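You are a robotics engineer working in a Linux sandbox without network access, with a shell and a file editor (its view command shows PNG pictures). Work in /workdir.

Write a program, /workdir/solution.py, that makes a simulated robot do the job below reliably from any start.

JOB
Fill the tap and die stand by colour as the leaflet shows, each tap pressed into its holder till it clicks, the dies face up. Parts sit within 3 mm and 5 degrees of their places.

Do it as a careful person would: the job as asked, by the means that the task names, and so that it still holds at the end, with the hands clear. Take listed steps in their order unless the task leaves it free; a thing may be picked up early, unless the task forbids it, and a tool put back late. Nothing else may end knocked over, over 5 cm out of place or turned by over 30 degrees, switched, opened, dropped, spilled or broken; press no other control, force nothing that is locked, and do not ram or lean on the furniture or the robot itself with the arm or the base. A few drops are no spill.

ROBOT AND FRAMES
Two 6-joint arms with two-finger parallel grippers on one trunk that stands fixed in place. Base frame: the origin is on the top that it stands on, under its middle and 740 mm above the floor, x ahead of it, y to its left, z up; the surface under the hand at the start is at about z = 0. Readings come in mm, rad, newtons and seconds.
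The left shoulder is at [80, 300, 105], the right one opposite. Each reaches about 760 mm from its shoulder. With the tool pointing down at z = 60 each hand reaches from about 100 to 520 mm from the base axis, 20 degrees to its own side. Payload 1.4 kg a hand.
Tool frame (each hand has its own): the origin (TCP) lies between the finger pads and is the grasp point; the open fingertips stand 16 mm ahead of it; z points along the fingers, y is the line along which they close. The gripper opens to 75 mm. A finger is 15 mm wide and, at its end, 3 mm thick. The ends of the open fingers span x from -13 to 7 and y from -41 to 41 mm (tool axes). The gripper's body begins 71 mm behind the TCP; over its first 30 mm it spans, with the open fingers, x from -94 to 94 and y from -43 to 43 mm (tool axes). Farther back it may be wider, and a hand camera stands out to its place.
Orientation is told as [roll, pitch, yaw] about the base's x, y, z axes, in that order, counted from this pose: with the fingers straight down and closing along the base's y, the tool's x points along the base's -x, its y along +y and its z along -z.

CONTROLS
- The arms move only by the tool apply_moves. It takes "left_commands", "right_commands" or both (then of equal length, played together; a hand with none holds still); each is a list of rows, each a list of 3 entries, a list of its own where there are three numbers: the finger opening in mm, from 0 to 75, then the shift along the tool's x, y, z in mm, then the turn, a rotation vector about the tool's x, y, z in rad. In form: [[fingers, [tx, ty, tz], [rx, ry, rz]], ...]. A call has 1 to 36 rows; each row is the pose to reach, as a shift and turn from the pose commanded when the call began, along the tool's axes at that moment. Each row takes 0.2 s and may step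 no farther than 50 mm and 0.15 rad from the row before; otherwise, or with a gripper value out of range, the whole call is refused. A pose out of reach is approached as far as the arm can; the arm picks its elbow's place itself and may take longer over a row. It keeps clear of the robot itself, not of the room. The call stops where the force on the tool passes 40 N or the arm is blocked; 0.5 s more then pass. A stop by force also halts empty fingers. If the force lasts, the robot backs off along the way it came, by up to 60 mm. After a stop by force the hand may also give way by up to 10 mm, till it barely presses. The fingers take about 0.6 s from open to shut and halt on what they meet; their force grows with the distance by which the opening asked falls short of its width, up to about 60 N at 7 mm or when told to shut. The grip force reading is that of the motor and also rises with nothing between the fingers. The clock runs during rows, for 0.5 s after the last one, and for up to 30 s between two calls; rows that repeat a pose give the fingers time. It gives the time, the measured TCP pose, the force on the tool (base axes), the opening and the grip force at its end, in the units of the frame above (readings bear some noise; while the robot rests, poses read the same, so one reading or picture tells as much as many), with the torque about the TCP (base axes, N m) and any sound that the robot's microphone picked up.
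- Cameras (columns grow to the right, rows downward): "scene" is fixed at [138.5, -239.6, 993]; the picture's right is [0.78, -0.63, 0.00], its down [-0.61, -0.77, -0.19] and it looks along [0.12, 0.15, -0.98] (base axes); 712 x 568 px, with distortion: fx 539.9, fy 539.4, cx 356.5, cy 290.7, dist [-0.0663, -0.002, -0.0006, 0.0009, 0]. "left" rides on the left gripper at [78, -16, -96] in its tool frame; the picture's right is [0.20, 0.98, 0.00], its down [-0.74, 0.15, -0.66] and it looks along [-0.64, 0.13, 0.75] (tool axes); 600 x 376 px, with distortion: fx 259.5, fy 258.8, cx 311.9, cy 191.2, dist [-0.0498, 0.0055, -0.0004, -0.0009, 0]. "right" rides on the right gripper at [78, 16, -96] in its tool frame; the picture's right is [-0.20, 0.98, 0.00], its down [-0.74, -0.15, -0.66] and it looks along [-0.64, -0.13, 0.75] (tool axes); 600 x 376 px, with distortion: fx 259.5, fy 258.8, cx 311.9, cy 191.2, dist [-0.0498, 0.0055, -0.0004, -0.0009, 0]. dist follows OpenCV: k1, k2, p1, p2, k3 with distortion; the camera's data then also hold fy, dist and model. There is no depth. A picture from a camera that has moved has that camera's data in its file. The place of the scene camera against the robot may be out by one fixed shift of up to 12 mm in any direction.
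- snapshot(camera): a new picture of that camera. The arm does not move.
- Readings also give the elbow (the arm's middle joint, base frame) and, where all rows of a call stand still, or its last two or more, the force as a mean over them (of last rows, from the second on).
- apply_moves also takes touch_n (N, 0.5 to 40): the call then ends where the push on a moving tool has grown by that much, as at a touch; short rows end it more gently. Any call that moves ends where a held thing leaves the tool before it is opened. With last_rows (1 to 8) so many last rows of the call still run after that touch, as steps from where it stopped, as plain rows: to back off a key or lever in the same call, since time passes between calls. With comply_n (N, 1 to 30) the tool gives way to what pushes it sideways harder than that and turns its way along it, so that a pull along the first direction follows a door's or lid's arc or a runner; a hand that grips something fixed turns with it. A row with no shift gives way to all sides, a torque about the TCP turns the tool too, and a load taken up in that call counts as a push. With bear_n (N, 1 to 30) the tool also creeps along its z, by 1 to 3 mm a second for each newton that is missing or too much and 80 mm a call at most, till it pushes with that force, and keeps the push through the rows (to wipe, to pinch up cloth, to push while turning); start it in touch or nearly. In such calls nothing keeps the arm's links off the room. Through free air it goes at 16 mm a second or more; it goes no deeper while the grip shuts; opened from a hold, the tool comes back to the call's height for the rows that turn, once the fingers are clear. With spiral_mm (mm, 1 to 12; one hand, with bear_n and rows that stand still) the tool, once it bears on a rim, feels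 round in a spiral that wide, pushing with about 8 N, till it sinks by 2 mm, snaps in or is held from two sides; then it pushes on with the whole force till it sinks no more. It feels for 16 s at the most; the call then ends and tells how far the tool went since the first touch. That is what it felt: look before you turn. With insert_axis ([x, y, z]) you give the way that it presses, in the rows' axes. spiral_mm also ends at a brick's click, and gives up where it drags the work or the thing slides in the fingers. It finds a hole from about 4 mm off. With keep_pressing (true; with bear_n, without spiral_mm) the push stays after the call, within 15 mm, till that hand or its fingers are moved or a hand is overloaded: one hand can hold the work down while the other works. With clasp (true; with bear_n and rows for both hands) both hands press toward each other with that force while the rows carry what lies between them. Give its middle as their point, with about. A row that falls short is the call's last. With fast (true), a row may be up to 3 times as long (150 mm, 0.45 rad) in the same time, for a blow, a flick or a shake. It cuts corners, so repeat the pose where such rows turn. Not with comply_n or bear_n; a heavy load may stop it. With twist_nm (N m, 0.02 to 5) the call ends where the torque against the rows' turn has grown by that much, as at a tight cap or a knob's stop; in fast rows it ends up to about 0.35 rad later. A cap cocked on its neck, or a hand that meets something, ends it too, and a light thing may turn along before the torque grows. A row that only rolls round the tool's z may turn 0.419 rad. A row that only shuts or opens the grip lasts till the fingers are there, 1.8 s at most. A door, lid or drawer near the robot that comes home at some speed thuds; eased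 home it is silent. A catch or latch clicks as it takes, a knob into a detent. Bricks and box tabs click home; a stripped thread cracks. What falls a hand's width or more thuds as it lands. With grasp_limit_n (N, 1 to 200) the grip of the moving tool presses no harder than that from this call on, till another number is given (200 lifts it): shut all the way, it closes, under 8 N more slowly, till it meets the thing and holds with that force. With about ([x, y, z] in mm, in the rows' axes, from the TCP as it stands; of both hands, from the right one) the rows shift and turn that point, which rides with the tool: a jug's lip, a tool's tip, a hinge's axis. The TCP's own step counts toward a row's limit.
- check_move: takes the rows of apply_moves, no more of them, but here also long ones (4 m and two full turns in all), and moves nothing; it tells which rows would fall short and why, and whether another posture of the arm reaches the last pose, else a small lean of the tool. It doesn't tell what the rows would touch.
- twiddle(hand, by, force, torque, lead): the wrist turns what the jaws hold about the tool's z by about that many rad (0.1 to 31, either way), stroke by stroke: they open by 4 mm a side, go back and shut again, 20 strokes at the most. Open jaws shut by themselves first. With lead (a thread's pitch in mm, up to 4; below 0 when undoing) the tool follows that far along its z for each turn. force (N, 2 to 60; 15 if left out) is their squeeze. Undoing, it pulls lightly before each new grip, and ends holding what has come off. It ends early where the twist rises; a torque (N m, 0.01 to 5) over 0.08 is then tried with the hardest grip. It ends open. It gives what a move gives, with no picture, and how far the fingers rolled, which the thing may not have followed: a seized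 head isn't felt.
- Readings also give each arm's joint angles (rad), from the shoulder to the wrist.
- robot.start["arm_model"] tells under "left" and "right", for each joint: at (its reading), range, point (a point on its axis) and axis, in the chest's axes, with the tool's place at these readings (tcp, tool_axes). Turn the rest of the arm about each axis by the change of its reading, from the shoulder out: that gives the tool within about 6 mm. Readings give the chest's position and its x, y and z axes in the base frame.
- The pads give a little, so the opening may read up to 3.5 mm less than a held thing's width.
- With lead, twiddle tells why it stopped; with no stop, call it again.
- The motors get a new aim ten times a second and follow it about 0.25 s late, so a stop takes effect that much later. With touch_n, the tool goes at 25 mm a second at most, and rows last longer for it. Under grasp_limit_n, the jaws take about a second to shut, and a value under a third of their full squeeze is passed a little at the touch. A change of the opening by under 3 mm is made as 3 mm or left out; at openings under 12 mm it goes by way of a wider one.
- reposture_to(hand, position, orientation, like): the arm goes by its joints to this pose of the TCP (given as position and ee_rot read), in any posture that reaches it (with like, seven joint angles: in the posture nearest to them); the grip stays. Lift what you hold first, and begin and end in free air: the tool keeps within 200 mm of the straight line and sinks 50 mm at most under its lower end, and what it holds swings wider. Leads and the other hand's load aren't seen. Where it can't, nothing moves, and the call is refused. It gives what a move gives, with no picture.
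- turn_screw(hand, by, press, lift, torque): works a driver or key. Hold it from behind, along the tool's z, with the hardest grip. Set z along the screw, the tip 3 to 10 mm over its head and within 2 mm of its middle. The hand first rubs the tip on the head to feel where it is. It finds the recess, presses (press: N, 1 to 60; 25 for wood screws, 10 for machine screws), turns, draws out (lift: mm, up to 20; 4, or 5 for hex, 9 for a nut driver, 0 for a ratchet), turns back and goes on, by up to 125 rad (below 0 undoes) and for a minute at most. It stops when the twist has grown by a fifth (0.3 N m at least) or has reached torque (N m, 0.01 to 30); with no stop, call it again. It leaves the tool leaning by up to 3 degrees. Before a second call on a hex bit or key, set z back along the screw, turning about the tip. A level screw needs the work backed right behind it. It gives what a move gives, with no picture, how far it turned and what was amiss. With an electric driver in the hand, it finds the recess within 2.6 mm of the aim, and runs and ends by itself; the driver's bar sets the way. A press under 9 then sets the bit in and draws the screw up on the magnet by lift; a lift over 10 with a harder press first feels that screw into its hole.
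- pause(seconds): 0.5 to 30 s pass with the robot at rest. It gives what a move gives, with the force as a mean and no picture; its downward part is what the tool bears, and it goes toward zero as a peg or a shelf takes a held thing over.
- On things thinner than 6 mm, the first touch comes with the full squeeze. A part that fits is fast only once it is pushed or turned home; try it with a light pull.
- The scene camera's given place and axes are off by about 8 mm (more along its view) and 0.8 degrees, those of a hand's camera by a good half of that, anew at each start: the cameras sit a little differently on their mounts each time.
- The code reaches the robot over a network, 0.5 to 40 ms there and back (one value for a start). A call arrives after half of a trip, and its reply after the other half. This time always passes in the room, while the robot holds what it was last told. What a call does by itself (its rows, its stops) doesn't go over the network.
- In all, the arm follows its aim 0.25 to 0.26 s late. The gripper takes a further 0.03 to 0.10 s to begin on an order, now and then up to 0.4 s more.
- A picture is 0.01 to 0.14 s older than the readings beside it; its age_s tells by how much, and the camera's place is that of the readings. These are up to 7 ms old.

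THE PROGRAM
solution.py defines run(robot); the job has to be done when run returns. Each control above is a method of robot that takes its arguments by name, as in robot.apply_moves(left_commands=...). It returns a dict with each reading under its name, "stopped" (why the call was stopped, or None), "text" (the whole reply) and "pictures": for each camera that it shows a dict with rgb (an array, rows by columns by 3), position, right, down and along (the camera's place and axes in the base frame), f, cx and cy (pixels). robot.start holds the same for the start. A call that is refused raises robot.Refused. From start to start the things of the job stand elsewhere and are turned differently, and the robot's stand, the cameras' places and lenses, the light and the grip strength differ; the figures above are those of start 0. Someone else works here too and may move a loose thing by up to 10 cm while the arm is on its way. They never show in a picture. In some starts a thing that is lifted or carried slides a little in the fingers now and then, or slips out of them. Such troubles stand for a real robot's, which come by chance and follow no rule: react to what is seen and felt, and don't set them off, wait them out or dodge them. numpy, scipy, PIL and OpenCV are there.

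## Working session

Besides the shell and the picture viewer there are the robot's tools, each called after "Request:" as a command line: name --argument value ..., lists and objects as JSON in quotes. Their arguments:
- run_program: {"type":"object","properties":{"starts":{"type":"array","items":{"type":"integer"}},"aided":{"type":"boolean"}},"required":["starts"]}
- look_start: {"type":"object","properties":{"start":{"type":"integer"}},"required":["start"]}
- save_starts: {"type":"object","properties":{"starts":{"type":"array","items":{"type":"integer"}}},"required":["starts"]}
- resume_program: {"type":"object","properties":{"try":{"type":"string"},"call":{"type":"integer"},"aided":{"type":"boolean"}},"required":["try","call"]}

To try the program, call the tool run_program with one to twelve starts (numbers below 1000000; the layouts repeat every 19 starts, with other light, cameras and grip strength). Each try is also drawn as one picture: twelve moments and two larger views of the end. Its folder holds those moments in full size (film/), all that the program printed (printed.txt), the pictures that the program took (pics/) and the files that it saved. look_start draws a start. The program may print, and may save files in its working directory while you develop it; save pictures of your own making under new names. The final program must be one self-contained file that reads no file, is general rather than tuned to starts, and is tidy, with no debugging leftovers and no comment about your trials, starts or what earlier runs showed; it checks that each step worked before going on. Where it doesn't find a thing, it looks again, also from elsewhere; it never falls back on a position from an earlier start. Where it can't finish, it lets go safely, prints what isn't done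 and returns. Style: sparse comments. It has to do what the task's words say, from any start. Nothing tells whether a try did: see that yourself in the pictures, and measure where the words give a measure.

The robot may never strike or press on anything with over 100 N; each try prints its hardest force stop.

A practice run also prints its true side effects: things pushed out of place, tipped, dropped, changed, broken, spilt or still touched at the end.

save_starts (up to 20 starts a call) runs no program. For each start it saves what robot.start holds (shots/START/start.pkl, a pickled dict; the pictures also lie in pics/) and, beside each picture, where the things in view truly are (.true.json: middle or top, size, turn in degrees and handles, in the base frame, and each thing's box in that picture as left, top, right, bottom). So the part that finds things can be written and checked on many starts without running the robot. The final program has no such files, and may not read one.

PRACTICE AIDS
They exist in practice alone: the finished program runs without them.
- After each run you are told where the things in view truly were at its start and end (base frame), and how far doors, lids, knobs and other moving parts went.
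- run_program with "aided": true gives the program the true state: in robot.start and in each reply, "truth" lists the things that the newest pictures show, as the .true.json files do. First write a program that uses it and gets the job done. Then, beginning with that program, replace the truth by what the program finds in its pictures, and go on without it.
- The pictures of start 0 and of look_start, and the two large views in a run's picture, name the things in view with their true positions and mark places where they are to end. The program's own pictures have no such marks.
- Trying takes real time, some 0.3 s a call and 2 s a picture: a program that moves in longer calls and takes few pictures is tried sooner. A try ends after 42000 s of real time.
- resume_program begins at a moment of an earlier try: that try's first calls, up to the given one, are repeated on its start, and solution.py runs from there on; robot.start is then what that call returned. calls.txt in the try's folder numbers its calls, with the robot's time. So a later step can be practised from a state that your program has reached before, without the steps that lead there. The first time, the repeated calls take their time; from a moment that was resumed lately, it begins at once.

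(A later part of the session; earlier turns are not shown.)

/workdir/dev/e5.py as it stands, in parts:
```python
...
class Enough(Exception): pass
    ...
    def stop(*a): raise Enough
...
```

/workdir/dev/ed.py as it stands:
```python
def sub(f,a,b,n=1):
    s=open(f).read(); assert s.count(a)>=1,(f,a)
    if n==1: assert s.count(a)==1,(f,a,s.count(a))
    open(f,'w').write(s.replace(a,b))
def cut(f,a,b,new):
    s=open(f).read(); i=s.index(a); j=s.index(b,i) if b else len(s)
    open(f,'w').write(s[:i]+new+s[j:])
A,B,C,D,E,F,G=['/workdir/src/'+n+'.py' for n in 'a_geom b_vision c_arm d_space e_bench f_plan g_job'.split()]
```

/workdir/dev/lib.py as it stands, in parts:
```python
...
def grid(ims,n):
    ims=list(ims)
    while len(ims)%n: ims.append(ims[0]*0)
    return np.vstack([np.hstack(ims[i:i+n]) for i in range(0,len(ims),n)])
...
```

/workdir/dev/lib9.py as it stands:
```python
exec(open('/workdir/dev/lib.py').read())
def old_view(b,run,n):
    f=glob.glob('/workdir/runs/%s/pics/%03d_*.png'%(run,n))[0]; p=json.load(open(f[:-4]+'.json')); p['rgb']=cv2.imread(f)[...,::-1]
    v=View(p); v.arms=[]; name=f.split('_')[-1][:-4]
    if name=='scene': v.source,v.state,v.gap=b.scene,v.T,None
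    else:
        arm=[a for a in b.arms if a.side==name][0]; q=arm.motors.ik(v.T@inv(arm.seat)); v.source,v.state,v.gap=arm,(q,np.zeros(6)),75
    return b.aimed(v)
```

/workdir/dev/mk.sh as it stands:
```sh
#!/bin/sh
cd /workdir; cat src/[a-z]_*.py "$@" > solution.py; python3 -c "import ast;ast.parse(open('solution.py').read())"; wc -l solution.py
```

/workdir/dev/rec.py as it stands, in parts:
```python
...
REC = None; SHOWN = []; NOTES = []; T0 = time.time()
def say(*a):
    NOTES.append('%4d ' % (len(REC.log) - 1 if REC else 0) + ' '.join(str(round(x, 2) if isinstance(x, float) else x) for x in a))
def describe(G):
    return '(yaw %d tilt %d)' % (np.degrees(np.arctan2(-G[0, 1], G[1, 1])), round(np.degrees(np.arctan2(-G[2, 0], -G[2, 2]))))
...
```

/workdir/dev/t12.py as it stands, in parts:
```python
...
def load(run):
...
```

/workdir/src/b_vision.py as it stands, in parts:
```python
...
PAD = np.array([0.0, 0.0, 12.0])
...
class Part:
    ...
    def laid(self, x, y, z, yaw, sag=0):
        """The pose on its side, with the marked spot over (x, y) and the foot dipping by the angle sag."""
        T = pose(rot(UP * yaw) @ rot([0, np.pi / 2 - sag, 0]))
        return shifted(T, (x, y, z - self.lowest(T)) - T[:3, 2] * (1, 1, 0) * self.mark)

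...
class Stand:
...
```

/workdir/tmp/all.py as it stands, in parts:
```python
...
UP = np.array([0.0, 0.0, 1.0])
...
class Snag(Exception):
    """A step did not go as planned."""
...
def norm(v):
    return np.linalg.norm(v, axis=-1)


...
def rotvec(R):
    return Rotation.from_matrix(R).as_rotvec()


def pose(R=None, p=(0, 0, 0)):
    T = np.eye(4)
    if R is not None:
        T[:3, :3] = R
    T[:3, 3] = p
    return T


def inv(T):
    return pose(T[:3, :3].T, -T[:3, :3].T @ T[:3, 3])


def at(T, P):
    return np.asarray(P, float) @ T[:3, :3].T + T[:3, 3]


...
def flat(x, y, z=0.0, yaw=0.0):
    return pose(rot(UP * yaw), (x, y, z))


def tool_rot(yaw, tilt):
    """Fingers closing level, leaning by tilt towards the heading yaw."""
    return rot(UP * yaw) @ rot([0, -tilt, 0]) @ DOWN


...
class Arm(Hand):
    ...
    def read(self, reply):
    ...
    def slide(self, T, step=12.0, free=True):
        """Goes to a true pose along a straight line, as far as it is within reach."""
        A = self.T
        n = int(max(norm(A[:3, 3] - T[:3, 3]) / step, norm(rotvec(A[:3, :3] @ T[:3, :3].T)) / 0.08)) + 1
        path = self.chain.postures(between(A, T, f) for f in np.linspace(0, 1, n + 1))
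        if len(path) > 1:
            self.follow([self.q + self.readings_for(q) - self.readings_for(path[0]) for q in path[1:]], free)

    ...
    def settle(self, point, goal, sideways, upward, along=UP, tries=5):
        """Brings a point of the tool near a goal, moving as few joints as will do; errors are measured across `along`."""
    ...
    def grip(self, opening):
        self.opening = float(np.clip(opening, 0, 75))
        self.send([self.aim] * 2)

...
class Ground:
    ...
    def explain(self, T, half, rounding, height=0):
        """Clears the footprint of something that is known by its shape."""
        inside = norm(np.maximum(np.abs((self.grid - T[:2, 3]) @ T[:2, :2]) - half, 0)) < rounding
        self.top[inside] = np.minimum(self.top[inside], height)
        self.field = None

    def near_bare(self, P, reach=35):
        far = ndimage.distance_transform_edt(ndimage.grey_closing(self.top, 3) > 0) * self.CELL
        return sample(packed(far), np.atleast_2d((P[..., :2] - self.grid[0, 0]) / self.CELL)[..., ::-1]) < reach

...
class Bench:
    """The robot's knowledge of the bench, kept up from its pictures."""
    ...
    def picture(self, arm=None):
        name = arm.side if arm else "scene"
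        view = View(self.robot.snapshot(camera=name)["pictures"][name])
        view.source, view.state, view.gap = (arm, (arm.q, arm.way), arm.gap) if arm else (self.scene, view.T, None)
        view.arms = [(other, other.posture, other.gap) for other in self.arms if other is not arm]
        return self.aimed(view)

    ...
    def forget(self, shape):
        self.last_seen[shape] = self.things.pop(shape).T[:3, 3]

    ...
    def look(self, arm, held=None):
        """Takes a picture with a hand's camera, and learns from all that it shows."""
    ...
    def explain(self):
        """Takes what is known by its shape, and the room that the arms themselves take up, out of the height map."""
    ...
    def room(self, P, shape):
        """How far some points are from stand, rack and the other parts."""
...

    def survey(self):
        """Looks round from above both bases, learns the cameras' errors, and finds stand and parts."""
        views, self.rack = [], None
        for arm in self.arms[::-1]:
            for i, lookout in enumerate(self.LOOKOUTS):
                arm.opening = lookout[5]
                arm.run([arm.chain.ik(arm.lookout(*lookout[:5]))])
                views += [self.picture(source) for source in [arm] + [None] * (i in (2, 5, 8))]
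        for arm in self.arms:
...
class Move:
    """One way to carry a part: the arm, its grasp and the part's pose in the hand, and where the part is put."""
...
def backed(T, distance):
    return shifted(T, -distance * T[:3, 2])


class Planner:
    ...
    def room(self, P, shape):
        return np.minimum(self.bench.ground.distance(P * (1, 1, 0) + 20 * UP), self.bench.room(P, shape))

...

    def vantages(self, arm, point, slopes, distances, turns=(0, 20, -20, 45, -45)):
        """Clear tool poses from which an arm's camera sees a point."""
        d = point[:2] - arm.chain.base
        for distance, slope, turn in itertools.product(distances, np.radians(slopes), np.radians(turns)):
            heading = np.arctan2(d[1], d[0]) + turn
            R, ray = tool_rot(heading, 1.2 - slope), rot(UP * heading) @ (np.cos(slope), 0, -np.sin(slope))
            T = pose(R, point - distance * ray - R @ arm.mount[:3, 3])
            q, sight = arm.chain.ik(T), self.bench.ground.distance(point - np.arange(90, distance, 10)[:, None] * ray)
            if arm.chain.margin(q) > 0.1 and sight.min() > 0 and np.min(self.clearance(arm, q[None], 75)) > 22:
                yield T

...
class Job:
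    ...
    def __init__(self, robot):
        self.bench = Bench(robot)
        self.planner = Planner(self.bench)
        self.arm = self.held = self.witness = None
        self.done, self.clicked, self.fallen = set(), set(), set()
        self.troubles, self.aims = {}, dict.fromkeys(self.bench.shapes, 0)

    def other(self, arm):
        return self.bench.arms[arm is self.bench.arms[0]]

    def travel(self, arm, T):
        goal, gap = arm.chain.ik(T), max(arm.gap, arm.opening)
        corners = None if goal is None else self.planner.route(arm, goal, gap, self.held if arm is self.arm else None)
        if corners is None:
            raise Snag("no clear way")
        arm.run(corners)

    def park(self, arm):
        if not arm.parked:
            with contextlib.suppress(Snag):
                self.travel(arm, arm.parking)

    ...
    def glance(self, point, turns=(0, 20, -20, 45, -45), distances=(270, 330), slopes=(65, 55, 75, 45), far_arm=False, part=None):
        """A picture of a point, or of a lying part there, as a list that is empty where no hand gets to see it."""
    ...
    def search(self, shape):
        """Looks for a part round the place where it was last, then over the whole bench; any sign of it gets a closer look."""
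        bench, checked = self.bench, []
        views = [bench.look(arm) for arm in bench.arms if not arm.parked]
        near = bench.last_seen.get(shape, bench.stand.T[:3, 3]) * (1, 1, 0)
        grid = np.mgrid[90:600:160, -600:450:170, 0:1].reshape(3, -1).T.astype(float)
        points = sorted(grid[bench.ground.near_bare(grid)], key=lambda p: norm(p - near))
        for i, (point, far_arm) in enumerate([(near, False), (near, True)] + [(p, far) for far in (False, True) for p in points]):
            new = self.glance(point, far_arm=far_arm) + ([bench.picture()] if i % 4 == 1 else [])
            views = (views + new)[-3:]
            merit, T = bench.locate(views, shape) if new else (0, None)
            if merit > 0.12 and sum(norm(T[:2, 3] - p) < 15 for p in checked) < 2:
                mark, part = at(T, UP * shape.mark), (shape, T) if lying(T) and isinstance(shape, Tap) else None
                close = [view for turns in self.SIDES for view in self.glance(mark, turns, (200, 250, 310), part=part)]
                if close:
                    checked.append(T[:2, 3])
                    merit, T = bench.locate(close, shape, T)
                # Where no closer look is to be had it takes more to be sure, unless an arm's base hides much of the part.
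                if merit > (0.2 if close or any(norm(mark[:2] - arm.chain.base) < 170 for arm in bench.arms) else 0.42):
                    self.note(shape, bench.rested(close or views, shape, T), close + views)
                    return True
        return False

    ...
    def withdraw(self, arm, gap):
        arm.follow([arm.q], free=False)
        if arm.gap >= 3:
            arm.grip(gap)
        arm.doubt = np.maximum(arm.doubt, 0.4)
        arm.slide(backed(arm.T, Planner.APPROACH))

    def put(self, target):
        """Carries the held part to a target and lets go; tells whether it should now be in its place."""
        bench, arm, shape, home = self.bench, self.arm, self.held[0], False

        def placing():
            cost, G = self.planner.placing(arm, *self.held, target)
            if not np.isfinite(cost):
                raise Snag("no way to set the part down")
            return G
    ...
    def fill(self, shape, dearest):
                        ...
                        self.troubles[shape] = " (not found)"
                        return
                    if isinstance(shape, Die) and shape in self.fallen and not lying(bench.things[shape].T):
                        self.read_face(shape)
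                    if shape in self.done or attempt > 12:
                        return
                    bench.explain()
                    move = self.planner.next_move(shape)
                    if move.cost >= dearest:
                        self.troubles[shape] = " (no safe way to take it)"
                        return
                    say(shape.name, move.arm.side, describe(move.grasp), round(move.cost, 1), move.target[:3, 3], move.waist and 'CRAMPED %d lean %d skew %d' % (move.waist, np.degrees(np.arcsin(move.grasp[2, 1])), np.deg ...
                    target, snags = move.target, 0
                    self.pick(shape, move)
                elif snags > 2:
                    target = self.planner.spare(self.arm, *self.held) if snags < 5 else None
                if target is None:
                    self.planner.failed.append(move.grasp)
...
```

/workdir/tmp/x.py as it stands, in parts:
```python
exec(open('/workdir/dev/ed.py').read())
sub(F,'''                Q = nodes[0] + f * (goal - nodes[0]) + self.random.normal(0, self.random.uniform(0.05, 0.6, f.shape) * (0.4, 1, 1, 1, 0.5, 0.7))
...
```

```bash
cd /workdir && sed -n '/^class Arm/,$p' src/c_arm.py | sed -n '1,400p' | awk '/def (follow|run|slide|settle|dip|grip|allows|descent)\(/{p=1} /^    (def|@)/{if(!($0~/def (follow|run|slide|settle|dip|grip|allows|descent)\(/))p=0} p' ; cat dev/e22.py dev/e16.py; cat tmp/cfg.py
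```

```text
    def allows(self, T):
        """Whether the robot's own guard lets the arm fold as far as a true pose needs."""
        q = self.chain.ik(T)
        if q is None or q[2] < 2.15:
            return q is not None
        poses = [self.motors.fk(q) for q in np.linspace(self.aim, self.readings_for(q), 13)]
        try:
            text = self.robot.check_move(**self.commands(poses, 75))["text"]
            return "no clear posture" not in text or "the other arm" in text
        except self.robot.Refused:
            return True

    def follow(self, path, free=True):
        """Leads the joints along a path of readings; in free air, what they then lack corrects the leads."""
        last = turn = self.q
        way, rub, aims = np.zeros(6), np.zeros(6), []
        for q in path:
            moving, sign = np.abs(q - last) > 3e-4, np.sign(q - last)
            turn = np.where(moving & (sign * way < 0), last, turn)
            way, rub = np.where(moving, sign, way), np.where(moving, sign * self.stick, rub)
            last = np.where(moving, q, last)
            aims.append(last + rub + self.sag(q))
        self.send(aims + aims[-1:])
        if free and np.abs(self.q - last).max() > 0.05 + 0.03 * self.doubt.max():
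            self.send(aims[:-6:-1])
            self.doubt = np.ones(6)
            raise Snag("the arm met something")
        moved = (self.q - turn) * way > 4e-3
        self.way = np.where(moved, way, self.way)
        if free:
            surplus = (self.aim - self.q - self.sag(self.q) - way * self.stick) * moved
            self.aim = self.aim - (0.3 + 0.55 * self.doubt) * surplus
            self.stick = np.clip(self.stick + 0.1 * np.clip(surplus * way, -0.01, 0.01), 0.5 * self.FRICTION, 1.7 * self.FRICTION)
            self.doubt = np.where(moved, 0.55 * self.doubt, self.doubt)

    def run(self, corners):
        """Goes through true postures along straight lines in joint space, easing into each."""
        last, path, self.came_by = self.q, [], np.array(corners)
        for q in map(self.readings_for, corners):
            length = max(np.abs(q - last).max() / 0.11, norm(self.chain.fk(last)[:3, 3] - self.chain.fk(q)[:3, 3]) / 32)
            f = np.linspace(0, 1, int(length * 1.25) + 3)[1:]
            path += [last + (q - last) * x for x in 0.5 * f + 0.5 * np.sin(f * np.pi / 2)]
            last = q
        self.follow(path)

    def slide(self, T, step=12.0, free=True):
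        """Goes to a true pose along a straight line, as far as it is within reach."""
        A = self.T
        n = int(max(norm(A[:3, 3] - T[:3, 3]) / step, norm(rotvec(A[:3, :3] @ T[:3, :3].T)) / 0.08)) + 1
        path = self.chain.postures(between(A, T, f) for f in np.linspace(0, 1, n + 1))
        if len(path) > 1:
            self.follow([self.q + self.readings_for(q) - self.readings_for(path[0]) for q in path[1:]], free)

    def settle(self, point, goal, sideways, upward, along=UP, tries=5):
        """Brings a point of the tool near a goal, moving as few joints as will do; errors are measured across `along`."""
        W = np.array([[1, 0, -along[0] / along[2]], [0, 1, -along[1] / along[2]], [0, 0, sideways / upward]])
        misses = []
        for _ in range(tries):
            miss, J = W @ (goal - at(self.T, point)), W @ self.chain.jacobian(self.posture, point)[:3]
            misses.append(max(norm(miss[:2]), abs(miss[2])))
            if misses[-1] < sideways or len(misses) > 2 and min(misses) > max(2.5, 0.8 * misses[0]):
                break
            choices = []
            for joints in (list(c) for n in (1, 2, 3) for c in itertools.combinations(range(5), n)):
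                A, step = J[:, joints], np.zeros(6)
                step[joints] = np.linalg.solve(A.T @ A + np.eye(len(joints)) * 30 ** 2, A.T @ miss)
                scatter = ((A * self.SCATTER[joints]) ** 2).sum()
                choices.append((norm(miss - J @ step) ** 2 + norm(30 * step) ** 2 + 0.5 * scatter, step))
            step = min(choices, key=lambda c: c[0])[1]
            q = self.q  #D
            if np.abs(step).max() > 0.025:
                self.follow([self.q + step])
            else:
                self.pulse(step)
            say("    pulse", miss, step * 1e3, (self.q - q) * 1e3)  #D

    def descent(self, point):
        """The way a point of the tool goes when the shoulder alone moves, per millimetre of height."""
        way = self.chain.jacobian(self.posture, point)[:3, 1]
        return way / way[2]

    def dip(self, point, z):
        """Lowers a point of the tool to a height by the shoulder alone; what it meets is touched lightly."""
        lever = self.chain.jacobian(self.posture, point)[2, 1]
        self.follow([self.q + np.eye(6)[1] * (z - at(self.T, point)[2]) / lever], free=False)

    def grip(self, opening):
        self.opening = float(np.clip(opening, 0, 75))
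        self.send([self.aim] * 2)



def true_now(shape):
    c, k = shape.name.split(); name = c + {'die': ' banded die', 'holder': ' tap holder', 'tap': ' ringed tap'}[k]
    for _, _, r in REC.log[::-1]:
        for t in r.get('truth') or []:
            if t['name'] == name: return np.array(t['centre'], float)


def lay_flush(job, s, rng):
    """Practice only: lays a tap beside a wall and pushes it against it."""
    b, pl = job.bench, job.planner
    if upright(b.things[s].T):
        pl.known = {}
        move = pl.cheapest(s, b.things[s].T, [(0, lie) for lie in pl.lies(s, pl.free_spots(s), 12, s.sags)])
        if not move.arm: move = pl.cheapest(s, b.things[s].T, [(0, shifted(spot, UP * 8) @ pose(rot([0, 0.3, 0]))) for spot in pl.free_spots(s)])
        if not move.arm: return say('TEST cannot lay')
        job.pick(s, move); job.put(move.target); b.forget(s)
        if not job.search(s): return
        b.explain()
    for _ in range(80):
        which = rng.choice(['rack+', 'rack+', 'near', 'far']); d = s.radius + 22
        if which[0] == 'r':
            W = b.rack if b.rack[0, 0] > 0 else b.rack @ flat(0, 0, 0, np.pi)
            P = W @ flat(rng.uniform(-70, 70), 24 + d); out = P[:3, 1]
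        else:
            sign = -1 if which == 'near' else 1
            P = b.stand.T @ flat(sign * (69.2 + d), rng.uniform(-80, 80), 0, np.pi / 2); out = sign * b.stand.T[:3, 0]
        yaw = np.arctan2(P[1, 0], P[0, 0])
        T = s.laid(*P[:3, 3], yaw + np.pi * rng.integers(2), 0.02); pl.known = {}
        move = pl.direct(s, b.things[s].T, T, 60)
        if not move.arm: continue
        arm = move.arm; mid = at(T, UP * s.height / 2) * (1, 1, 0)
        poses = [pose(tool_rot(y, t), mid + out * 22 + UP * (toe(t) + 2) - tool_rot(y, t) @ PAD) for y in (yaw, yaw + np.pi) for t in (-0.3, 0, 0.3, 0.5)]
        c = pl.costs(arm, [[G, backed(G, 45), shifted(G, -out * 25)] for G in poses], 0, [s], 'table')
        if c.min() < 30: break
    else: return say('TEST no lie')
    say('TEST lay', s.name, which, mid, round(move.cost))
    job.pick(s, move); job.put(T); G = poses[c.argmin()]
    arm.opening = 0; job.travel(arm, backed(G, 45)); b.look(arm); arm.slide(G); arm.settle(PAD, at(G, PAD), 1.5, 1.0); b.look(arm)
    arm.dip(PAD, at(G, PAD)[2] - 1)
    arm.slide(shifted(G, -out * (44 - s.slim - 3 + rng.choice(PUSH))), 1.5, free=False)
    arm.follow([arm.q], free=False); arm.slide(shifted(arm.T, out * 6)); arm.slide(backed(arm.T, 50)); b.look(arm); truth(s)
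    say('TEST others', [(t['name'], t['centre'], t['yaw']) for t in REC.log[-1][2].get('truth') or [] if 'block' in t['name'] or 'stand' in t['name']])
    b.forget(s)
    return True


def rescue(job, s):
    b = job.bench
    for attempt in range(6):
        try:
            if s not in b.things and not job.search(s): return say('TEST not found')
            b.explain(); save_state(job); move = job.planner.next_move(s)
            if not move.arm: return say('TEST no grasp')
            if not move.waist:
                say('TEST free again'); truth(s); return True
            say('TEST', s.name, move.arm.side, describe(move.grasp), round(move.cost, 1), move.target[:3, 3], 'CRAMPED %d lean %d aside %.1f' % (move.waist, np.degrees(np.arcsin(move.grasp[2, 1])), move.held[1, 3]))
            job.pick(s, move); job.put(move.target); say('TEST laid', at(b.things[s].T, UP * s.height / 2)); b.look(job.arm); truth(s)
            if norm((true_now(s) - at(b.things[s].T, UP * s.height / 2))[:2]) > 20: b.forget(s)
        except Snag as snag:
            say('SNAG', snag); b.look(move.arm); truth(s); job.recover()
            if job.held: job.abandon()


def trials(job):
    b = job.bench; b.survey(); rng = np.random.default_rng(int(abs(REC.start['left_position'][0]) * 1000) + SEED)
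    for i in range(NT):
        s = b.shapes[8 + i]
        for k in range(REPEAT):
            try:
                if s not in b.things or not lay_flush(job, s, rng) or not rescue(job, s): break
            except Snag as snag:
                say('SNAG', snag); job.recover()
                if job.held: job.abandon()
                break


def resumed(job):
    b = job.bench; survey = b.survey
    def again():
        del b.survey
        survey()
        for s in b.shapes:
            c = true_now(s)
            if c is not None and norm(c - at(b.home(s), UP * s.height / 2)) < 22:
                b.things[s] = Thing(s, b.home(s)); job.done.add(s)
            elif c is not None and c[2] < s.height / 2 - 2:
                b.things.pop(s, None); b.last_seen[s] = c + 30; job.fallen.add(s)
        b.explain()
        return True
    b.survey = again
    job.work()


SEED, NT, REPEAT, PUSH = 0, 3, 3, (0, 4, 7)
def run(robot):
    global REC
    REC = Recorder(robot)
    try:
        if robot.start['clock'] > 1:
            REC.start = dict(robot.start, pictures={c: REC.snapshot(camera=c)['pictures'][c] for c in ('left', 'right')})
            REC.start.setdefault('arm_model', pickle.load(open('/workdir/shots/0/start.pkl', 'rb'))['arm_model'])
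            Bench.LOOKOUTS = tuple((a, r, z + 30 * (r > 200), *rest) for a, r, z, *rest in Bench.LOOKOUTS)
        job = Job(REC)
        with contextlib.suppress(Snag): (resumed if robot.start['clock'] > 1 else trials)(job)
        job.finish()
    except Exception: say(traceback.format_exc()); print(traceback.format_exc()[-400:])
    finish()


class Dropper(Recorder):
    """Practice only: opens the fingers once in the first carry of chosen parts."""
    def apply_moves(s, **kw):
        job = s.job; key = list(kw)[0]; rows = kw[key]; call = Recorder.__getattr__(s, 'apply_moves')
        if job.held and job.held[0].name in s.todo and s.carrying and key.startswith(job.arm.side) and len(rows) > 4:
            s.todo.remove(job.held[0].name); k = int(s.random.integers(2, len(rows)))
            rows = [[min(job.arm.gap + 10, 75) if i >= k else r[0], r[1], r[2]] for i, r in enumerate(rows[:k + 2])]
            rows += [rows[-1]] * 3
            try: r = call(**{key: rows[:36]})
            except s.Refused: return call(**kw)
            r = dict(call(**{key: [[0, [0, 0, 0], [0, 0, 0]]] * 3})); r['stopped'] = 'test drop'
            say('DROP', job.held[0].name, k, len(kw[key]))
            return r
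        return call(**kw)


def run(robot):
    global REC
    REC = Dropper(robot); REC.carrying = False
    REC.random = np.random.default_rng(int(abs(robot.start['left_position'][0]) * 1000 + abs(robot.start['right_position'][1]) * 10) + SEED)
    REC.todo = [c + ' ' + k for k, n in KINDS.items() for c in REC.random.choice(COLS, n, replace=False)]
    try:
        job = REC.job = Job(REC); travel = job.travel
        def watched(arm, T):
            REC.carrying = True
            try: travel(arm, T)
            finally: REC.carrying = False
        job.travel = watched
        with contextlib.suppress(Snag): job.work()
        job.finish()
    except Exception: say(traceback.format_exc()); print(traceback.format_exc()[-400:])
    finish()

SEED = 15; KINDS = {'die': 1, 'holder': 1, 'tap': 1}; COLS = ['yellow']
```

```bash
cd /workdir && ls runs/068_start719 runs/068_start719/film | head -40; cat dev/pp.py; grep -n "found\|no safe" runs/068_start719/notes.txt | grep -v "stops so far" | tail -8
```

```text
runs/068_start719:
calls.txt
film
film.png
log.pkl
notes.txt
pics
printed.txt
shown.pkl
solution.py
state_105.pkl
state_216.pkl
state_245.pkl
state_354.pkl
state_419.pkl
state_42.pkl
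state_446.pkl
state_495.pkl
state_524.pkl
state_654.pkl
state_675.pkl
state_730.pkl
state_768.pkl
state_814.pkl
state_818.pkl

runs/068_start719/film:
00_0s.png
01_29s.png
02_46s.png
03_110s.png
04_162s.png
05_234s.png
06_293s.png
07_411s.png
08_570s.png
09_766s.png
10_854s.png
11_1015s.png
import sys,cv2,glob,numpy as np
# scale cols run n n n ...
sc,cols,run=float(sys.argv[1]),int(sys.argv[2]),sys.argv[3]
ims=[]
for n in sys.argv[4:]:
    f=glob.glob('/workdir/runs/%s/pics/%03d_*.png'%(run,int(n)))[0]
    im=cv2.imread(f)
    if 'scene' in f: im=cv2.resize(im,(471,376)); im=np.pad(im,((0,0),(0,129),(0,0)))
    else: im=np.ascontiguousarray(im[::-1,::-1])
    cv2.putText(im,f.split('/')[-1][:-4],(5,20),0,0.7,(0,255,255),2); ims.append(cv2.resize(im,None,fx=sc,fy=sc,interpolation=cv2.INTER_AREA))
while len(ims)%cols: ims.append(ims[0]*0)
cv2.imwrite('/workdir/tmp/a.png',np.vstack([np.hstack(ims[i:i+cols]) for i in range(0,len(ims),cols)]))
21:  69   found [340.7 -91.3  31.5] 180
215: 293   found [132.5 106.2  11. ] 0
266: 404   found [ 285.9 -410.4   18.9] 90
425: 675   found [388.5 -53.4   5.8] 89
```

```bash
cd /workdir && ls runs/068_start719/pics | awk -F_ '$1>=667 && $1<=680' | tr '\n' ' '; sed -n 418,432p runs/068_start719/notes.txt | cut -c1-200; python3 dev/pp.py 1 2 068_start719 $(ls runs/068_start719/pics | grep png | awk -F_ '$1>=670 && $1<=676{print $1}' | head -2)
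```

```text
673_right.json 673_right.png 675_right.json 675_right.png 677_right.json 677_right.png 679_right.json 679_right.png  663   in hand 0.91 36 [ 0.2  0.4 -0.3] [-5.5  2.2  2. ]
 666 DROP yellow tap 6 10
 666 REMARK test drop []
 666 SNAG the arm was stopped
 666   TRUE yellow ringed tap [404.0, -52.0, 10.0] tilt 97 [-2.0, 22.0]
 669   locate [(0.32, array([393., -51.,   6.]), 89), (0.22, array([392., -52.,   6.]), 89), (0.19, array([392., -52.,   6.]), 89)]
 675   locate [(0.8, array([393., -51.,   6.]), 89), (0.68, array([388., -53.,  12.]), 100), (0.57, array([388., -53.,   6.]), 89)]
 675   found [388.5 -53.4   5.8] 89
 675   TRUE yellow ringed tap [404.0, -52.0, 10.0] tilt 97 [-2.0, 22.0]
 689 red tap right (yaw 73 tilt 10) 2.6 [ 391.4 -167.1   28. ] None
 691   spot 0.63 21 [-0.9  0.4 -0. ]
 693   spot 0.74 26 [-0.8  0.2 -0.1]
 693   at grasp [  0.3   2.9 -14.8]
 695   spot 0.84 30 [-1.7  0.1 -0.1]
 695   at grasp [-0.6 -0.3 -0.4]
```

View /workdir/tmp/a.png

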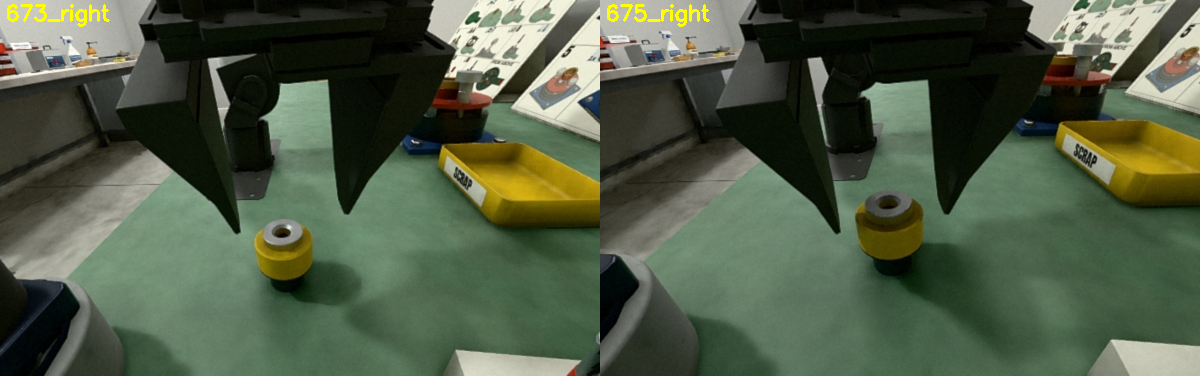

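View /workdir/runs/068_start719/film/11_1015s.png

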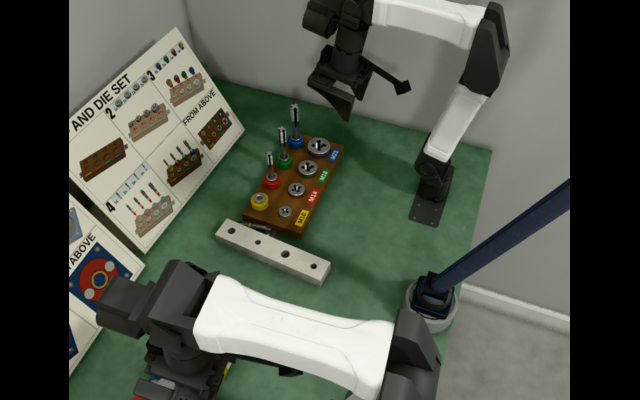

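```bash
cd /workdir && cat dev/p2c.py; cat dev/lib10.py; wc -l runs/068_start719/calls.txt; tail -3 runs/068_start719/calls.txt | cut -c1-200; tail -12 runs/068_start719/notes.txt | cut -c1-160
```

```text
import sys,glob,os
run='/workdir/runs/'+sys.argv[1]
pics=sorted(int(os.path.basename(f).split('_')[0]) for f in glob.glob(run+'/pics/*.png'))[3:]
calls=[l.split() for l in open(run+'/calls.txt') if l[0].isdigit()]
snaps=[int(c[0]) for c in calls if c[-1]=='snapshot']
m=dict(zip(snaps,pics)); lo,hi=int(sys.argv[2]),int(sys.argv[3])
a=[c for c,p in m.items() if p>=lo][0]; b=[c for c,p in m.items() if p<=hi][-1]
t={int(c[0]):float(c[1]) for c in calls}
print(' '.join(('\n%d=pic%d'%(i,m[i]) if i in m else '%.1f'%(t[i]-t[i-1])) for i in range(a,b+1)))
exec(open('/workdir/dev/lib9.py').read())
class R0:
    def __init__(s,n): s.start=pickle.load(open('/workdir/shots/%d/start.pkl'%(n%19),'rb'))
def pics(run):
    return sorted((int(os.path.basename(f).split('_')[0]),os.path.basename(f).split('_')[1][:-4]) for f in glob.glob('/workdir/runs/%s/pics/*.png'%run))
def old_bench(run):
    """bench after a replayed survey"""
    b=Bench(R0(int(run.split('start')[1]))); P=[p for p in pics(run) if p[0]>0][:24]; it=iter(P)
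    def picture(arm=None):
        n,name=next(it); assert name==(arm.side if arm else 'scene'),(n,name)
        v=old_view(b,run,n)
        if arm:
            v.gap=arm.opening; way=np.sign(v.state[0]-arm.q); arm.q=v.state[0]; arm.way=way; v.state=(arm.q,way); arm.gap=arm.opening
        v.arms=[(o,o.posture,o.gap) for o in b.arms if o is not arm]
        return b.aimed(v)
    b.picture=picture
    for a in b.arms: a.run=lambda c:None
    b.survey()
    return b
def at_pic(b,run,n,gap=75):
    v=old_view(b,run,n); v.gap=gap
    if v.source is not b.scene: v.source.q,v.source.way,v.source.gap=v.state[0],np.zeros(6),gap
    return b.aimed(v)
823 runs/068_start719/calls.txt
821 1011.6 s apply_moves
822 1011.7 s snapshot
823 1014.7 s apply_moves
 816   seated? red die 0.96 54 0.88 0.5 0.8
 820   seated? green tap 0.84 32 0.9 0.8 0.2
 820   seated? blue holder 0.94 45 0.52 0.9 0.8
 820   seated? red holder 0.9 46 0.55 1.4 0.9
 820   seated? yellow holder 0.91 52 0.63 1.3 0.7
 820   seated? red tap 0.91 31 0.85 0.5 0.6
 820   seated? blue die 1.0 25 0.38 0.4 0.2
 820   seated? green die 0.97 34 0.56 0.6 1.1
 820   seated? yellow die 1.0 48 0.71 0.3 1.1
 820   seated? blue tap 0.92 33 0.9 0.4 0.3
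 820   seated? green holder 0.83 41 0.53 0.9 0.7
 820   seated? red die 0.95 53 0.88 0.6 0.8
```

```bash
cd /workdir && export OMP_NUM_THREADS=1 OPENBLAS_NUM_THREADS=1 && cat > /tmp/p.py <<'E'
exec(open('/workdir/dev/ed.py').read())
sub(E,'''    def survey(self):''','''    def nooks(self, shape):
        """Lies for a part close along the walls of stand and rack, which hide it from most sides."""
        x, y = Stand.half + 8
        walls = [self.stand.T @ flat(*p) for p in ((x, -80, 0, np.pi / 2), (x, 80, 0, np.pi / 2), (0, y), (0, -y))]
        walls += [self.rack @ flat(x, y) for x in (-70, 70) for y in (-32, 32) if self.rack is not None]
        return [T @ shape.laid(0, 0, 0, 0) for T in walls]

    def survey(self):''')
cut(G,'''        points = sorted(grid[bench.ground.near_bare(grid)]''','''            views = (views + new)[-3:]''','''        stops = [(p, None) for p in grid[bench.ground.near_bare(grid)]]
        stops += [(at(T, UP * shape.mark), (shape, T)) for T in bench.nooks(shape) if isinstance(shape, Tap)]
        stops.sort(key=lambda stop: norm(stop[0] - near))
        stops = [(near, None, False), (near, None, True)] + [(*stop, far) for far in (False, True) for stop in stops]
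        for i, (point, nook, far_arm) in enumerate(stops):
            new = self.glance(point, far_arm=far_arm, part=nook) + ([bench.picture()] if i % 4 == 1 else [])
''')
sub(F,'''    def vantages(self,''','''    def rack_move(self, shape):
        """The best way to slide the rack a little away from a part that lies close beside it."""
        rack, (length, width), best = self.bench.rack, Bench.RACK_HALF, Move(np.inf)
        x, y, _ = at(inv(rack) @ self.bench.things[shape].T, UP * shape.height / 2)
        target = rack @ flat(0, -28 * np.sign(y))
        front = at(target, [(along, -width * np.sign(y), 20) for along in np.linspace(-length, length, 21)])
        if abs(x) < length + 30 and width < abs(y) < width + 35 and self.room(front, shape).min() > 5:
            turns = [tool_rot(yaw, tilt) for yaw in (0, np.pi) for tilt in (-0.4, -0.1, 0.2, 0.5)]
            grips = [pose(R, (along, 0, 23) - R @ PAD) for along in (-Bench.PITCH / 2, Bench.PITCH / 2) for R in turns]
            lines = [[rack @ G, backed(rack @ G, self.APPROACH), backed(target @ G, self.APPROACH / 2)] for G in grips]
            for arm in self.bench.arms:
                costs = self.costs(arm, lines, 2 * width + 18, (), "table")
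                if costs.min() < best.cost:
                    best = Move(costs.min(), arm, lines[costs.argmin()][0], inv(grips[costs.argmin()]), target=target)
        return best

    def vantages(self,''')
sub(G,'''    def put(self, target):''','''    def make_room(self, shape):
        """Slides the rack a little away from a part that is jammed beside it, once at most; tells whether it did."""
        bench = self.bench
        move = Move(np.inf) if self.rack_moved or bench.rack is None else self.planner.rack_move(shape)
        say("MAKE ROOM", move.cost, move.arm and describe(move.grasp))  #D
        if not move.arm:
            return False
        arm, width, self.rack_moved = move.arm, 2 * bench.RACK_HALF[1], True
        self.park(self.other(arm))
        arm.opening = width + 18
        self.travel(arm, backed(move.grasp, Planner.APPROACH))
        try:
            for G in (backed(move.grasp, 18), move.grasp):
                bench.look(arm)
                arm.slide(G)
                arm.settle(PAD, at(G, PAD), 1.6, 1.6)
            arm.grip(0)
            say("  gap", arm.gap)  #D
            if abs(arm.gap - width) > 6:
                raise Snag("the grasp missed")
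            arm.slide(move.target @ inv(move.held), 4, free=False)
            moved = arm.T @ move.held
            bench.rack = flat(*moved[:2, 3], 0, np.arctan2(moved[1, 0], moved[0, 0]))
            say("  rack", bench.rack[:3, 3], move.target[:3, 3], np.degrees(rotvec(bench.rack[:3, :3] @ move.target[:3, :3].T)))  #D
        finally:
            bench.forget(shape)
            self.withdraw(arm, width + 18)
        return True

    def put(self, target):''')
sub(G,'''                    if move.cost >= dearest:
''','''                    if move.cost > 80 and np.isinf(dearest) and self.make_room(shape):
                        continue
                    if move.cost >= dearest:
''')
sub(G,'''        self.troubles, self.aims = {}, dict.fromkeys(self.bench.shapes, 0)''','''        self.troubles, self.aims, self.rack_moved = {}, dict.fromkeys(self.bench.shapes, 0), False''')
E
python3 /tmp/p.py && sh dev/mk.sh dev/rec.py dev/e22.py; grep -n "DROP" runs/068_start72[36]/notes.txt | grep -v "stops so"; tail -2 runs/068_start726/calls.txt; grep -h "CRAMPED" runs/06*/notes.txt | grep -v "stops so" | awk '{for(i=1;i<=NF;i++) if($i ~ /\)$/){print $(i+1); break}}' | sort -n | tr '\n' ' '
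```

```text
2638 solution.py
runs/068_start723/notes.txt:11:  56 DROP yellow die 4 27
runs/068_start723/notes.txt:283: 753 DROP yellow holder 13 17
runs/068_start723/notes.txt:419: 927 DROP yellow tap 3 11
runs/068_start726/notes.txt:14:  63 DROP yellow die 4 27
runs/068_start726/notes.txt:171: 318 DROP yellow holder 8 19
runs/068_start726/notes.txt:342: 589 DROP yellow tap 6 11
1662 4043.4 s snapshot
1663 4046.0 s apply_moves
31.0 44.8 51.3 61.1 66.0 71.6 76.7 83.5 88.9 89.2 95.7 95.8 104.1 105.6 105.9 107.6 115.1 129.1 136.7 141.3 144.8 145.6 154.4 186.6 
```

Request:
resume_program --try "068_start719" --call 823 --aided true

```text
start 719: the program ran to its end; ended at 1404 s after 126 calls; force stops 0; side effects: none; picture: runs/070_start719/film.png
truly, at the start (base frame, mm): yellow tap holder middle [238.0, -354.0, 23.0], turned -124.0 degrees; yellow banded die middle [492.0, 187.0, 6.0], turned 35.0 degrees; red tap holder middle [561.0, -396.0, 23.0], turned -4.0 degrees; green tap holder middle [228.0, -181.0, 23.0], turned -46.0 degrees; green banded die middle [426.0, 86.0, 9.0], turned 55.0 degrees; blue tap holder middle [484.0, -243.0, 23.0], turned 114.0 degrees; blue banded die middle [113.0, 54.0, 11.0], turned -170.0 degrees; yellow ringed tap middle [368.0, -8.0, 49.0], turned -95.0 degrees; red ringed tap middle [239.0, 3.0, 54.0], turned -95.0 degrees; green ringed tap middle [433.0, -14.0, 61.0], turned -95.0 degrees; blue ringed tap middle [304.0, -3.0, 64.0], turned -95.0 degrees; knurled nut middle [357.0, 338.0, 86.0], turned -90.0 degrees; pipe guide middle [357.0, 383.0, 77.0], turned -90.0 degrees; die head cover middle [357.0, 383.0, 71.0], turned -90.0 degrees; chaser middle [381.0, 407.0, 45.0], turned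 45.0 degrees; scrap tray middle [357.0, 211.0, 15.0], turned -90.0 degrees
truly, at the end (base frame, mm): yellow tap holder middle [407.0, -100.0, 29.0], turned 108.0 degrees; yellow banded die middle [346.0, -100.0, 27.0], turned 31.0 degrees; red tap holder middle [407.0, -165.0, 29.0], turned 30.0 degrees; red banded die middle [347.0, -165.0, 29.0], turned -85.0 degrees; green tap holder middle [407.0, -232.0, 29.0], turned -108.0 degrees; green banded die middle [347.0, -232.0, 31.0], turned 70.0 degrees; blue tap holder middle [407.0, -304.0, 29.0], turned 117.0 degrees; blue banded die middle [347.0, -304.0, 33.0], turned 67.0 degrees; yellow ringed tap middle [406.0, -57.0, 10.0], turned 102.0 degrees; red ringed tap middle [407.0, -165.0, 77.0], turned -156.0 degrees; green ringed tap middle [407.0, -232.0, 84.0], turned -121.0 degrees; blue ringed tap middle [407.0, -304.0, 87.0], turned -148.0 degrees; knurled nut middle [357.0, 338.0, 86.0], turned -90.0 degrees; pipe guide middle [357.0, 383.0, 77.0], turned -90.0 degrees; chaser middle [333.0, 359.0, 45.0], turned -135.0 degrees; die head cover middle [357.0, 383.0, 71.0], turned -90.0 degrees
Not done: yellow tap (no safe way to take it)
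real time 1369
```

```bash
cd /workdir && grep -v "stops so far\|seated?\|pulse" runs/070_start719/notes.txt | cut -c1-220 | head -40
```

```text
  49   locate [(0.21, array([379., -52.,  19.]), 99), (0.21, array([384., -51.,   6.]), 89), (0.2, array([384., -51.,   6.]), 89)]
  55   locate [(1.13, array([384., -49.,   6.]), 89), (1.05, array([384., -49.,   6.]), 89), (1.05, array([384., -49.,   6.]), 89)]
  55   found [384.  -48.4   5.8] 89
  55   TRUE yellow ringed tap [404.0, -52.0, 10.0] tilt 97 [-2.0, 22.0]
  55 MAKE ROOM inf None
  55 yellow tap right (yaw 1 tilt 6) 138.3 [165.   54.5   4.9] CRAMPED 16 lean 8 skew 0
  57   spot 0.69 28 [ 6.5 -1.2 -0.5]
  61   spot 0.9 28 [-3.9 -3.3  1.1]
  61   at grasp [ -3.2  -1.9 -16.7]
  65   spot 0.98 22 [ 0.8 -0.8  0.5]
  65   at grasp [ -2.5  -2.6 -14.3]
  67   gap 0.0 39.7
  69 SNAG the grasp missed
  69   TRUE yellow ringed tap [405.0, -53.0, 10.0] tilt 97 [-2.0, 22.0]
  69 MAKE ROOM inf None
  69 yellow tap right (yaw 6 tilt 18) 164.6 [165.   54.5   4.9] CRAMPED 25 lean 8 skew 0
  71   spot 0.83 33 [-0.7 -0.8  1.4]
  74   spot 0.8 29 [-1.7 -0.8  1.3]
  74   at grasp [  5.9   4.2 -21.8]
  79 SNAG the arm met something
  79   TRUE yellow ringed tap [405.0, -53.0, 10.0] tilt 97 [-2.0, 22.0]
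  79 MAKE ROOM inf None
  79 yellow tap right (yaw 6 tilt 18) 200.4 [165.   54.5   4.9] CRAMPED 25 lean 8 skew 0
  81   spot 0.79 32 [-1.3  0.2  0.8]
  84   spot 0.92 24 [ 4.  -2.6  0.6]
  84   at grasp [  7.9   0.1 -15.5]
  88   spot 0.81 19 [ 0.5 -2.2  0.6]
  88   at grasp [ -1.1  -1.  -11.8]
  90   gap 0.0 39.9
  92 SNAG the grasp missed
  92   TRUE yellow ringed tap [406.0, -57.0, 10.0] tilt 97 [-2.0, 22.0]
  92 MAKE ROOM inf None
  92 yellow tap right (yaw 6 tilt 18) 236.3 [165.   54.5   4.9] CRAMPED 25 lean 8 skew 0
  94   spot 0.93 32 [ 2.  -1.   1.2]
  98   spot 0.82 24 [ 3.3 -2.4  1.7]
  98   at grasp [  5.6   1.3 -23.2]
 103 SNAG the arm met something
 103   TRUE yellow ringed tap [406.0, -57.0, 10.0] tilt 97 [-2.0, 22.0]
 103 MAKE ROOM inf None
 103 yellow tap right (yaw 6 tilt 18) 268.9 [195.   54.5   4.9] CRAMPED 25 lean 8 skew 0
```

View /workdir/runs/070_start719/film.png

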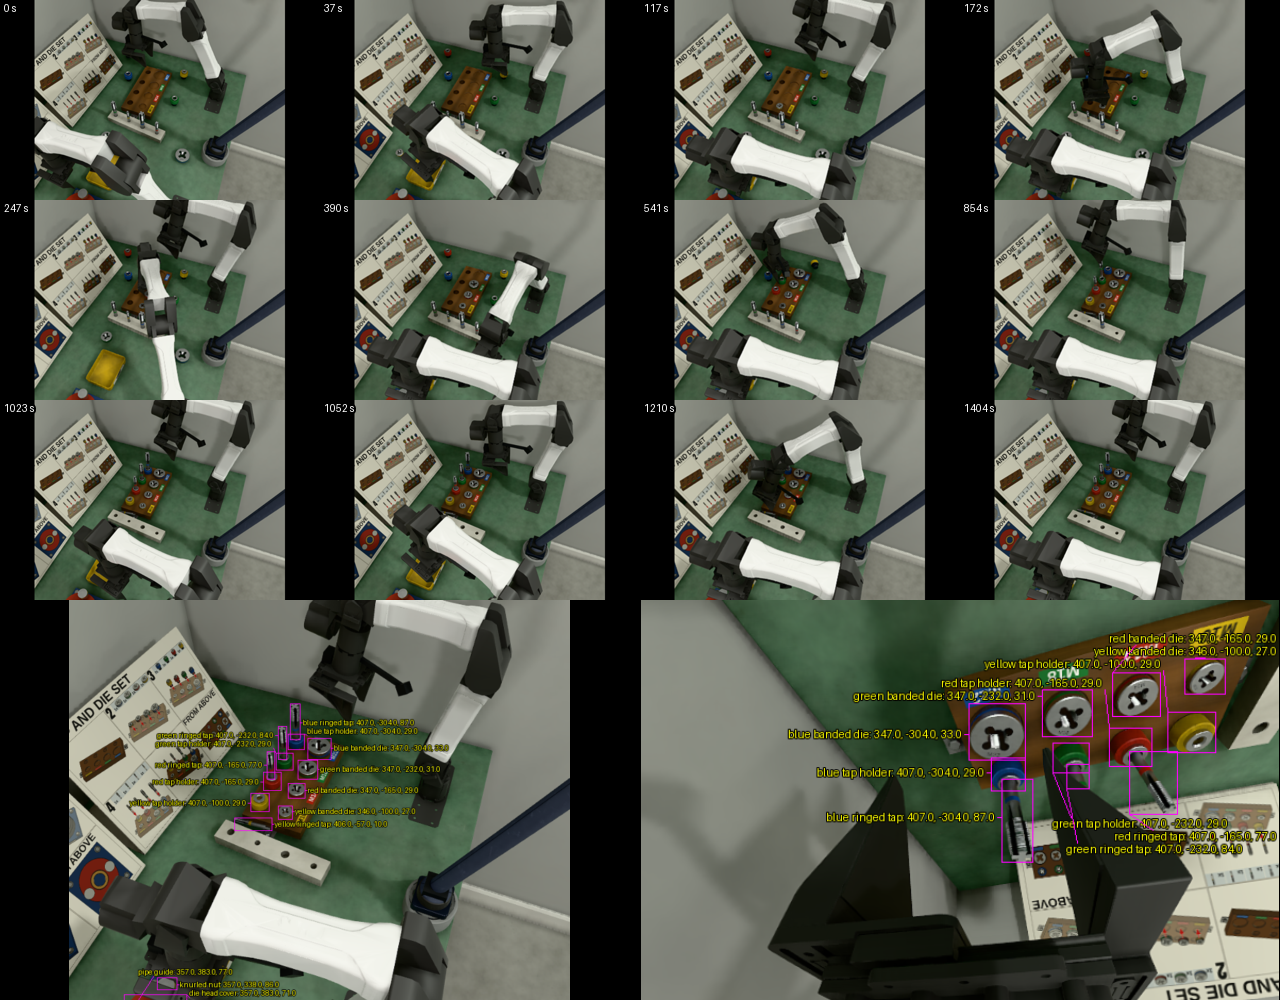

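```bash
cd /workdir && grep -h "TEST others" runs/*/notes.txt | cut -c1-200 | awk '{$1="";print}' | uniq -c | head -20; python3 - <<'E'
import json,glob
n=set()
for f in glob.glob('/workdir/shots/[0-5]/pics/*.true.json'):
    J=json.load(open(f)); 
    for t in (J if isinstance(J,list) else J.get('things',J)): n.add(t['name'])
print(n)
E
cat dev/lib9.py | head -40
```

```text
      1  TEST others [('draining block', [367.0, 65.0, 14.0], -90.0)]
      2  TEST others []
      1  TEST others [('draining block', [308.0, 54.0, 14.0], -90.0)]
      1  TEST others []
      1  TEST others [('draining block', [308.0, 54.0, 14.0], -90.0)]
{'green tap holder', 'yellow banded die', 'knurled nut', 'blue banded die', 'red tap holder', 'chaser', 'green ringed tap', 'scrap tray', 'green banded die', 'yellow ringed tap', 'red ringed tap', 'pipe guide', 'blue ringed tap', 'red banded die', 'yellow tap holder', 'blue tap holder', 'die head cover'}
exec(open('/workdir/dev/lib.py').read())
def old_view(b,run,n):
    f=glob.glob('/workdir/runs/%s/pics/%03d_*.png'%(run,n))[0]; p=json.load(open(f[:-4]+'.json')); p['rgb']=cv2.imread(f)[...,::-1]
    v=View(p); v.arms=[]; name=f.split('_')[-1][:-4]
    if name=='scene': v.source,v.state,v.gap=b.scene,v.T,None
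    else:
        arm=[a for a in b.arms if a.side==name][0]; q=arm.motors.ik(v.T@inv(arm.seat)); v.source,v.state,v.gap=arm,(q,np.zeros(6)),75
    return b.aimed(v)
```

```bash
cd /workdir && grep -l "draining block" runs/*/notes.txt; grep -l "draining" shots/*/pics/*.true.json | wc -l; grep -l "draining" shots/*/pics/*.true.json | head -5; python3 - <<'E'
import pickle,glob
for run in sorted(glob.glob('/workdir/runs/06[0-8]_*/log.pkl'))[-14:]:
    L=pickle.load(open(run,'rb')); last=None; out=[]
    for i,(n,k,r) in enumerate(L):
        for t in (r.get('truth') or []) if isinstance(r,dict) else []:
            if 'block' in t['name'] and (t['centre'],t['yaw'])!=last: last=(t['centre'],t['yaw']); out.append((i,last))
    print(run[14:],out[:5])
E
```

```text
runs/064_start499/notes.txt
runs/066_start711/notes.txt
12
shots/25/pics/000_left.true.json
shots/25/pics/000_right.true.json
shots/25/pics/000_scene.true.json
shots/31/pics/000_left.true.json
shots/31/pics/000_right.true.json
062_start498/log.pkl [(8, ([416.0, 68.0, 14.0], -94.0)), (731, ([417.0, 68.0, 14.0], -94.0))]
062_start715/log.pkl [(0, ([368.0, -196.0, 14.0], -92.0)), (402, ([368.0, -195.0, 14.0], -92.0)), (473, ([368.0, -196.0, 14.0], -92.0)), (514, ([368.0, -195.0, 14.0], -92.0))]
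064_start497/log.pkl [(11, ([370.0, 6.0, 14.0], -90.0))]
064_start499/log.pkl [(8, ([367.0, 66.0, 14.0], -91.0)), (334, ([367.0, 65.0, 14.0], -90.0)), (355, ([367.0, 63.0, 14.0], -89.0))]
065_start498/log.pkl [(0, ([415.0, 70.0, 14.0], -96.0)), (67, ([416.0, 71.0, 14.0], -95.0))]
066_start497/log.pkl [(11, ([370.0, 6.0, 14.0], -90.0)), (51, ([369.0, 6.0, 14.0], -90.0)), (53, ([370.0, 6.0, 14.0], -90.0)), (126, ([369.0, 7.0, 14.0], -89.0))]
066_start711/log.pkl [(8, ([307.0, 54.0, 14.0], -89.0)), (272, ([307.0, 54.0, 14.0], -90.0)), (274, ([308.0, 54.0, 14.0], -90.0))]
068_start716/log.pkl [(8, ([351.0, 9.0, 14.0], -89.0))]
068_start719/log.pkl [(8, ([336.0, -6.0, 14.0], -95.0)), (664, ([336.0, -5.0, 14.0], -95.0))]
068_start723/log.pkl [(8, ([277.0, 62.0, 14.0], -94.0)), (925, ([277.0, 63.0, 14.0], -94.0)), (1011, ([277.0, 63.0, 14.0], -93.0)), (1064, ([277.0, 63.0, 14.0], -94.0))]
068_start726/log.pkl [(8, ([416.0, 68.0, 14.0], -94.0)), (587, ([416.0, 67.0, 14.0], -94.0)), (779, ([416.0, 68.0, 14.0], -94.0))]
```

```bash
cd /workdir && python3 - <<'E'
exec(open('/workdir/dev/ed.py').read())
sub('/workdir/dev/e22.py','''        b.explain()
        return True
    b.survey = again''','''        R = [t for _, _, r in REC.log for t in r.get('truth') or [] if 'block' in t['name']][-1]
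        b.rack = flat(*R['centre'][:2], 0, np.radians(R['yaw'] + 90))
        b.explain()
        return True
    b.survey = again''')
E
sh dev/mk.sh dev/rec.py dev/e22.py
```

```text
2640 solution.py
```

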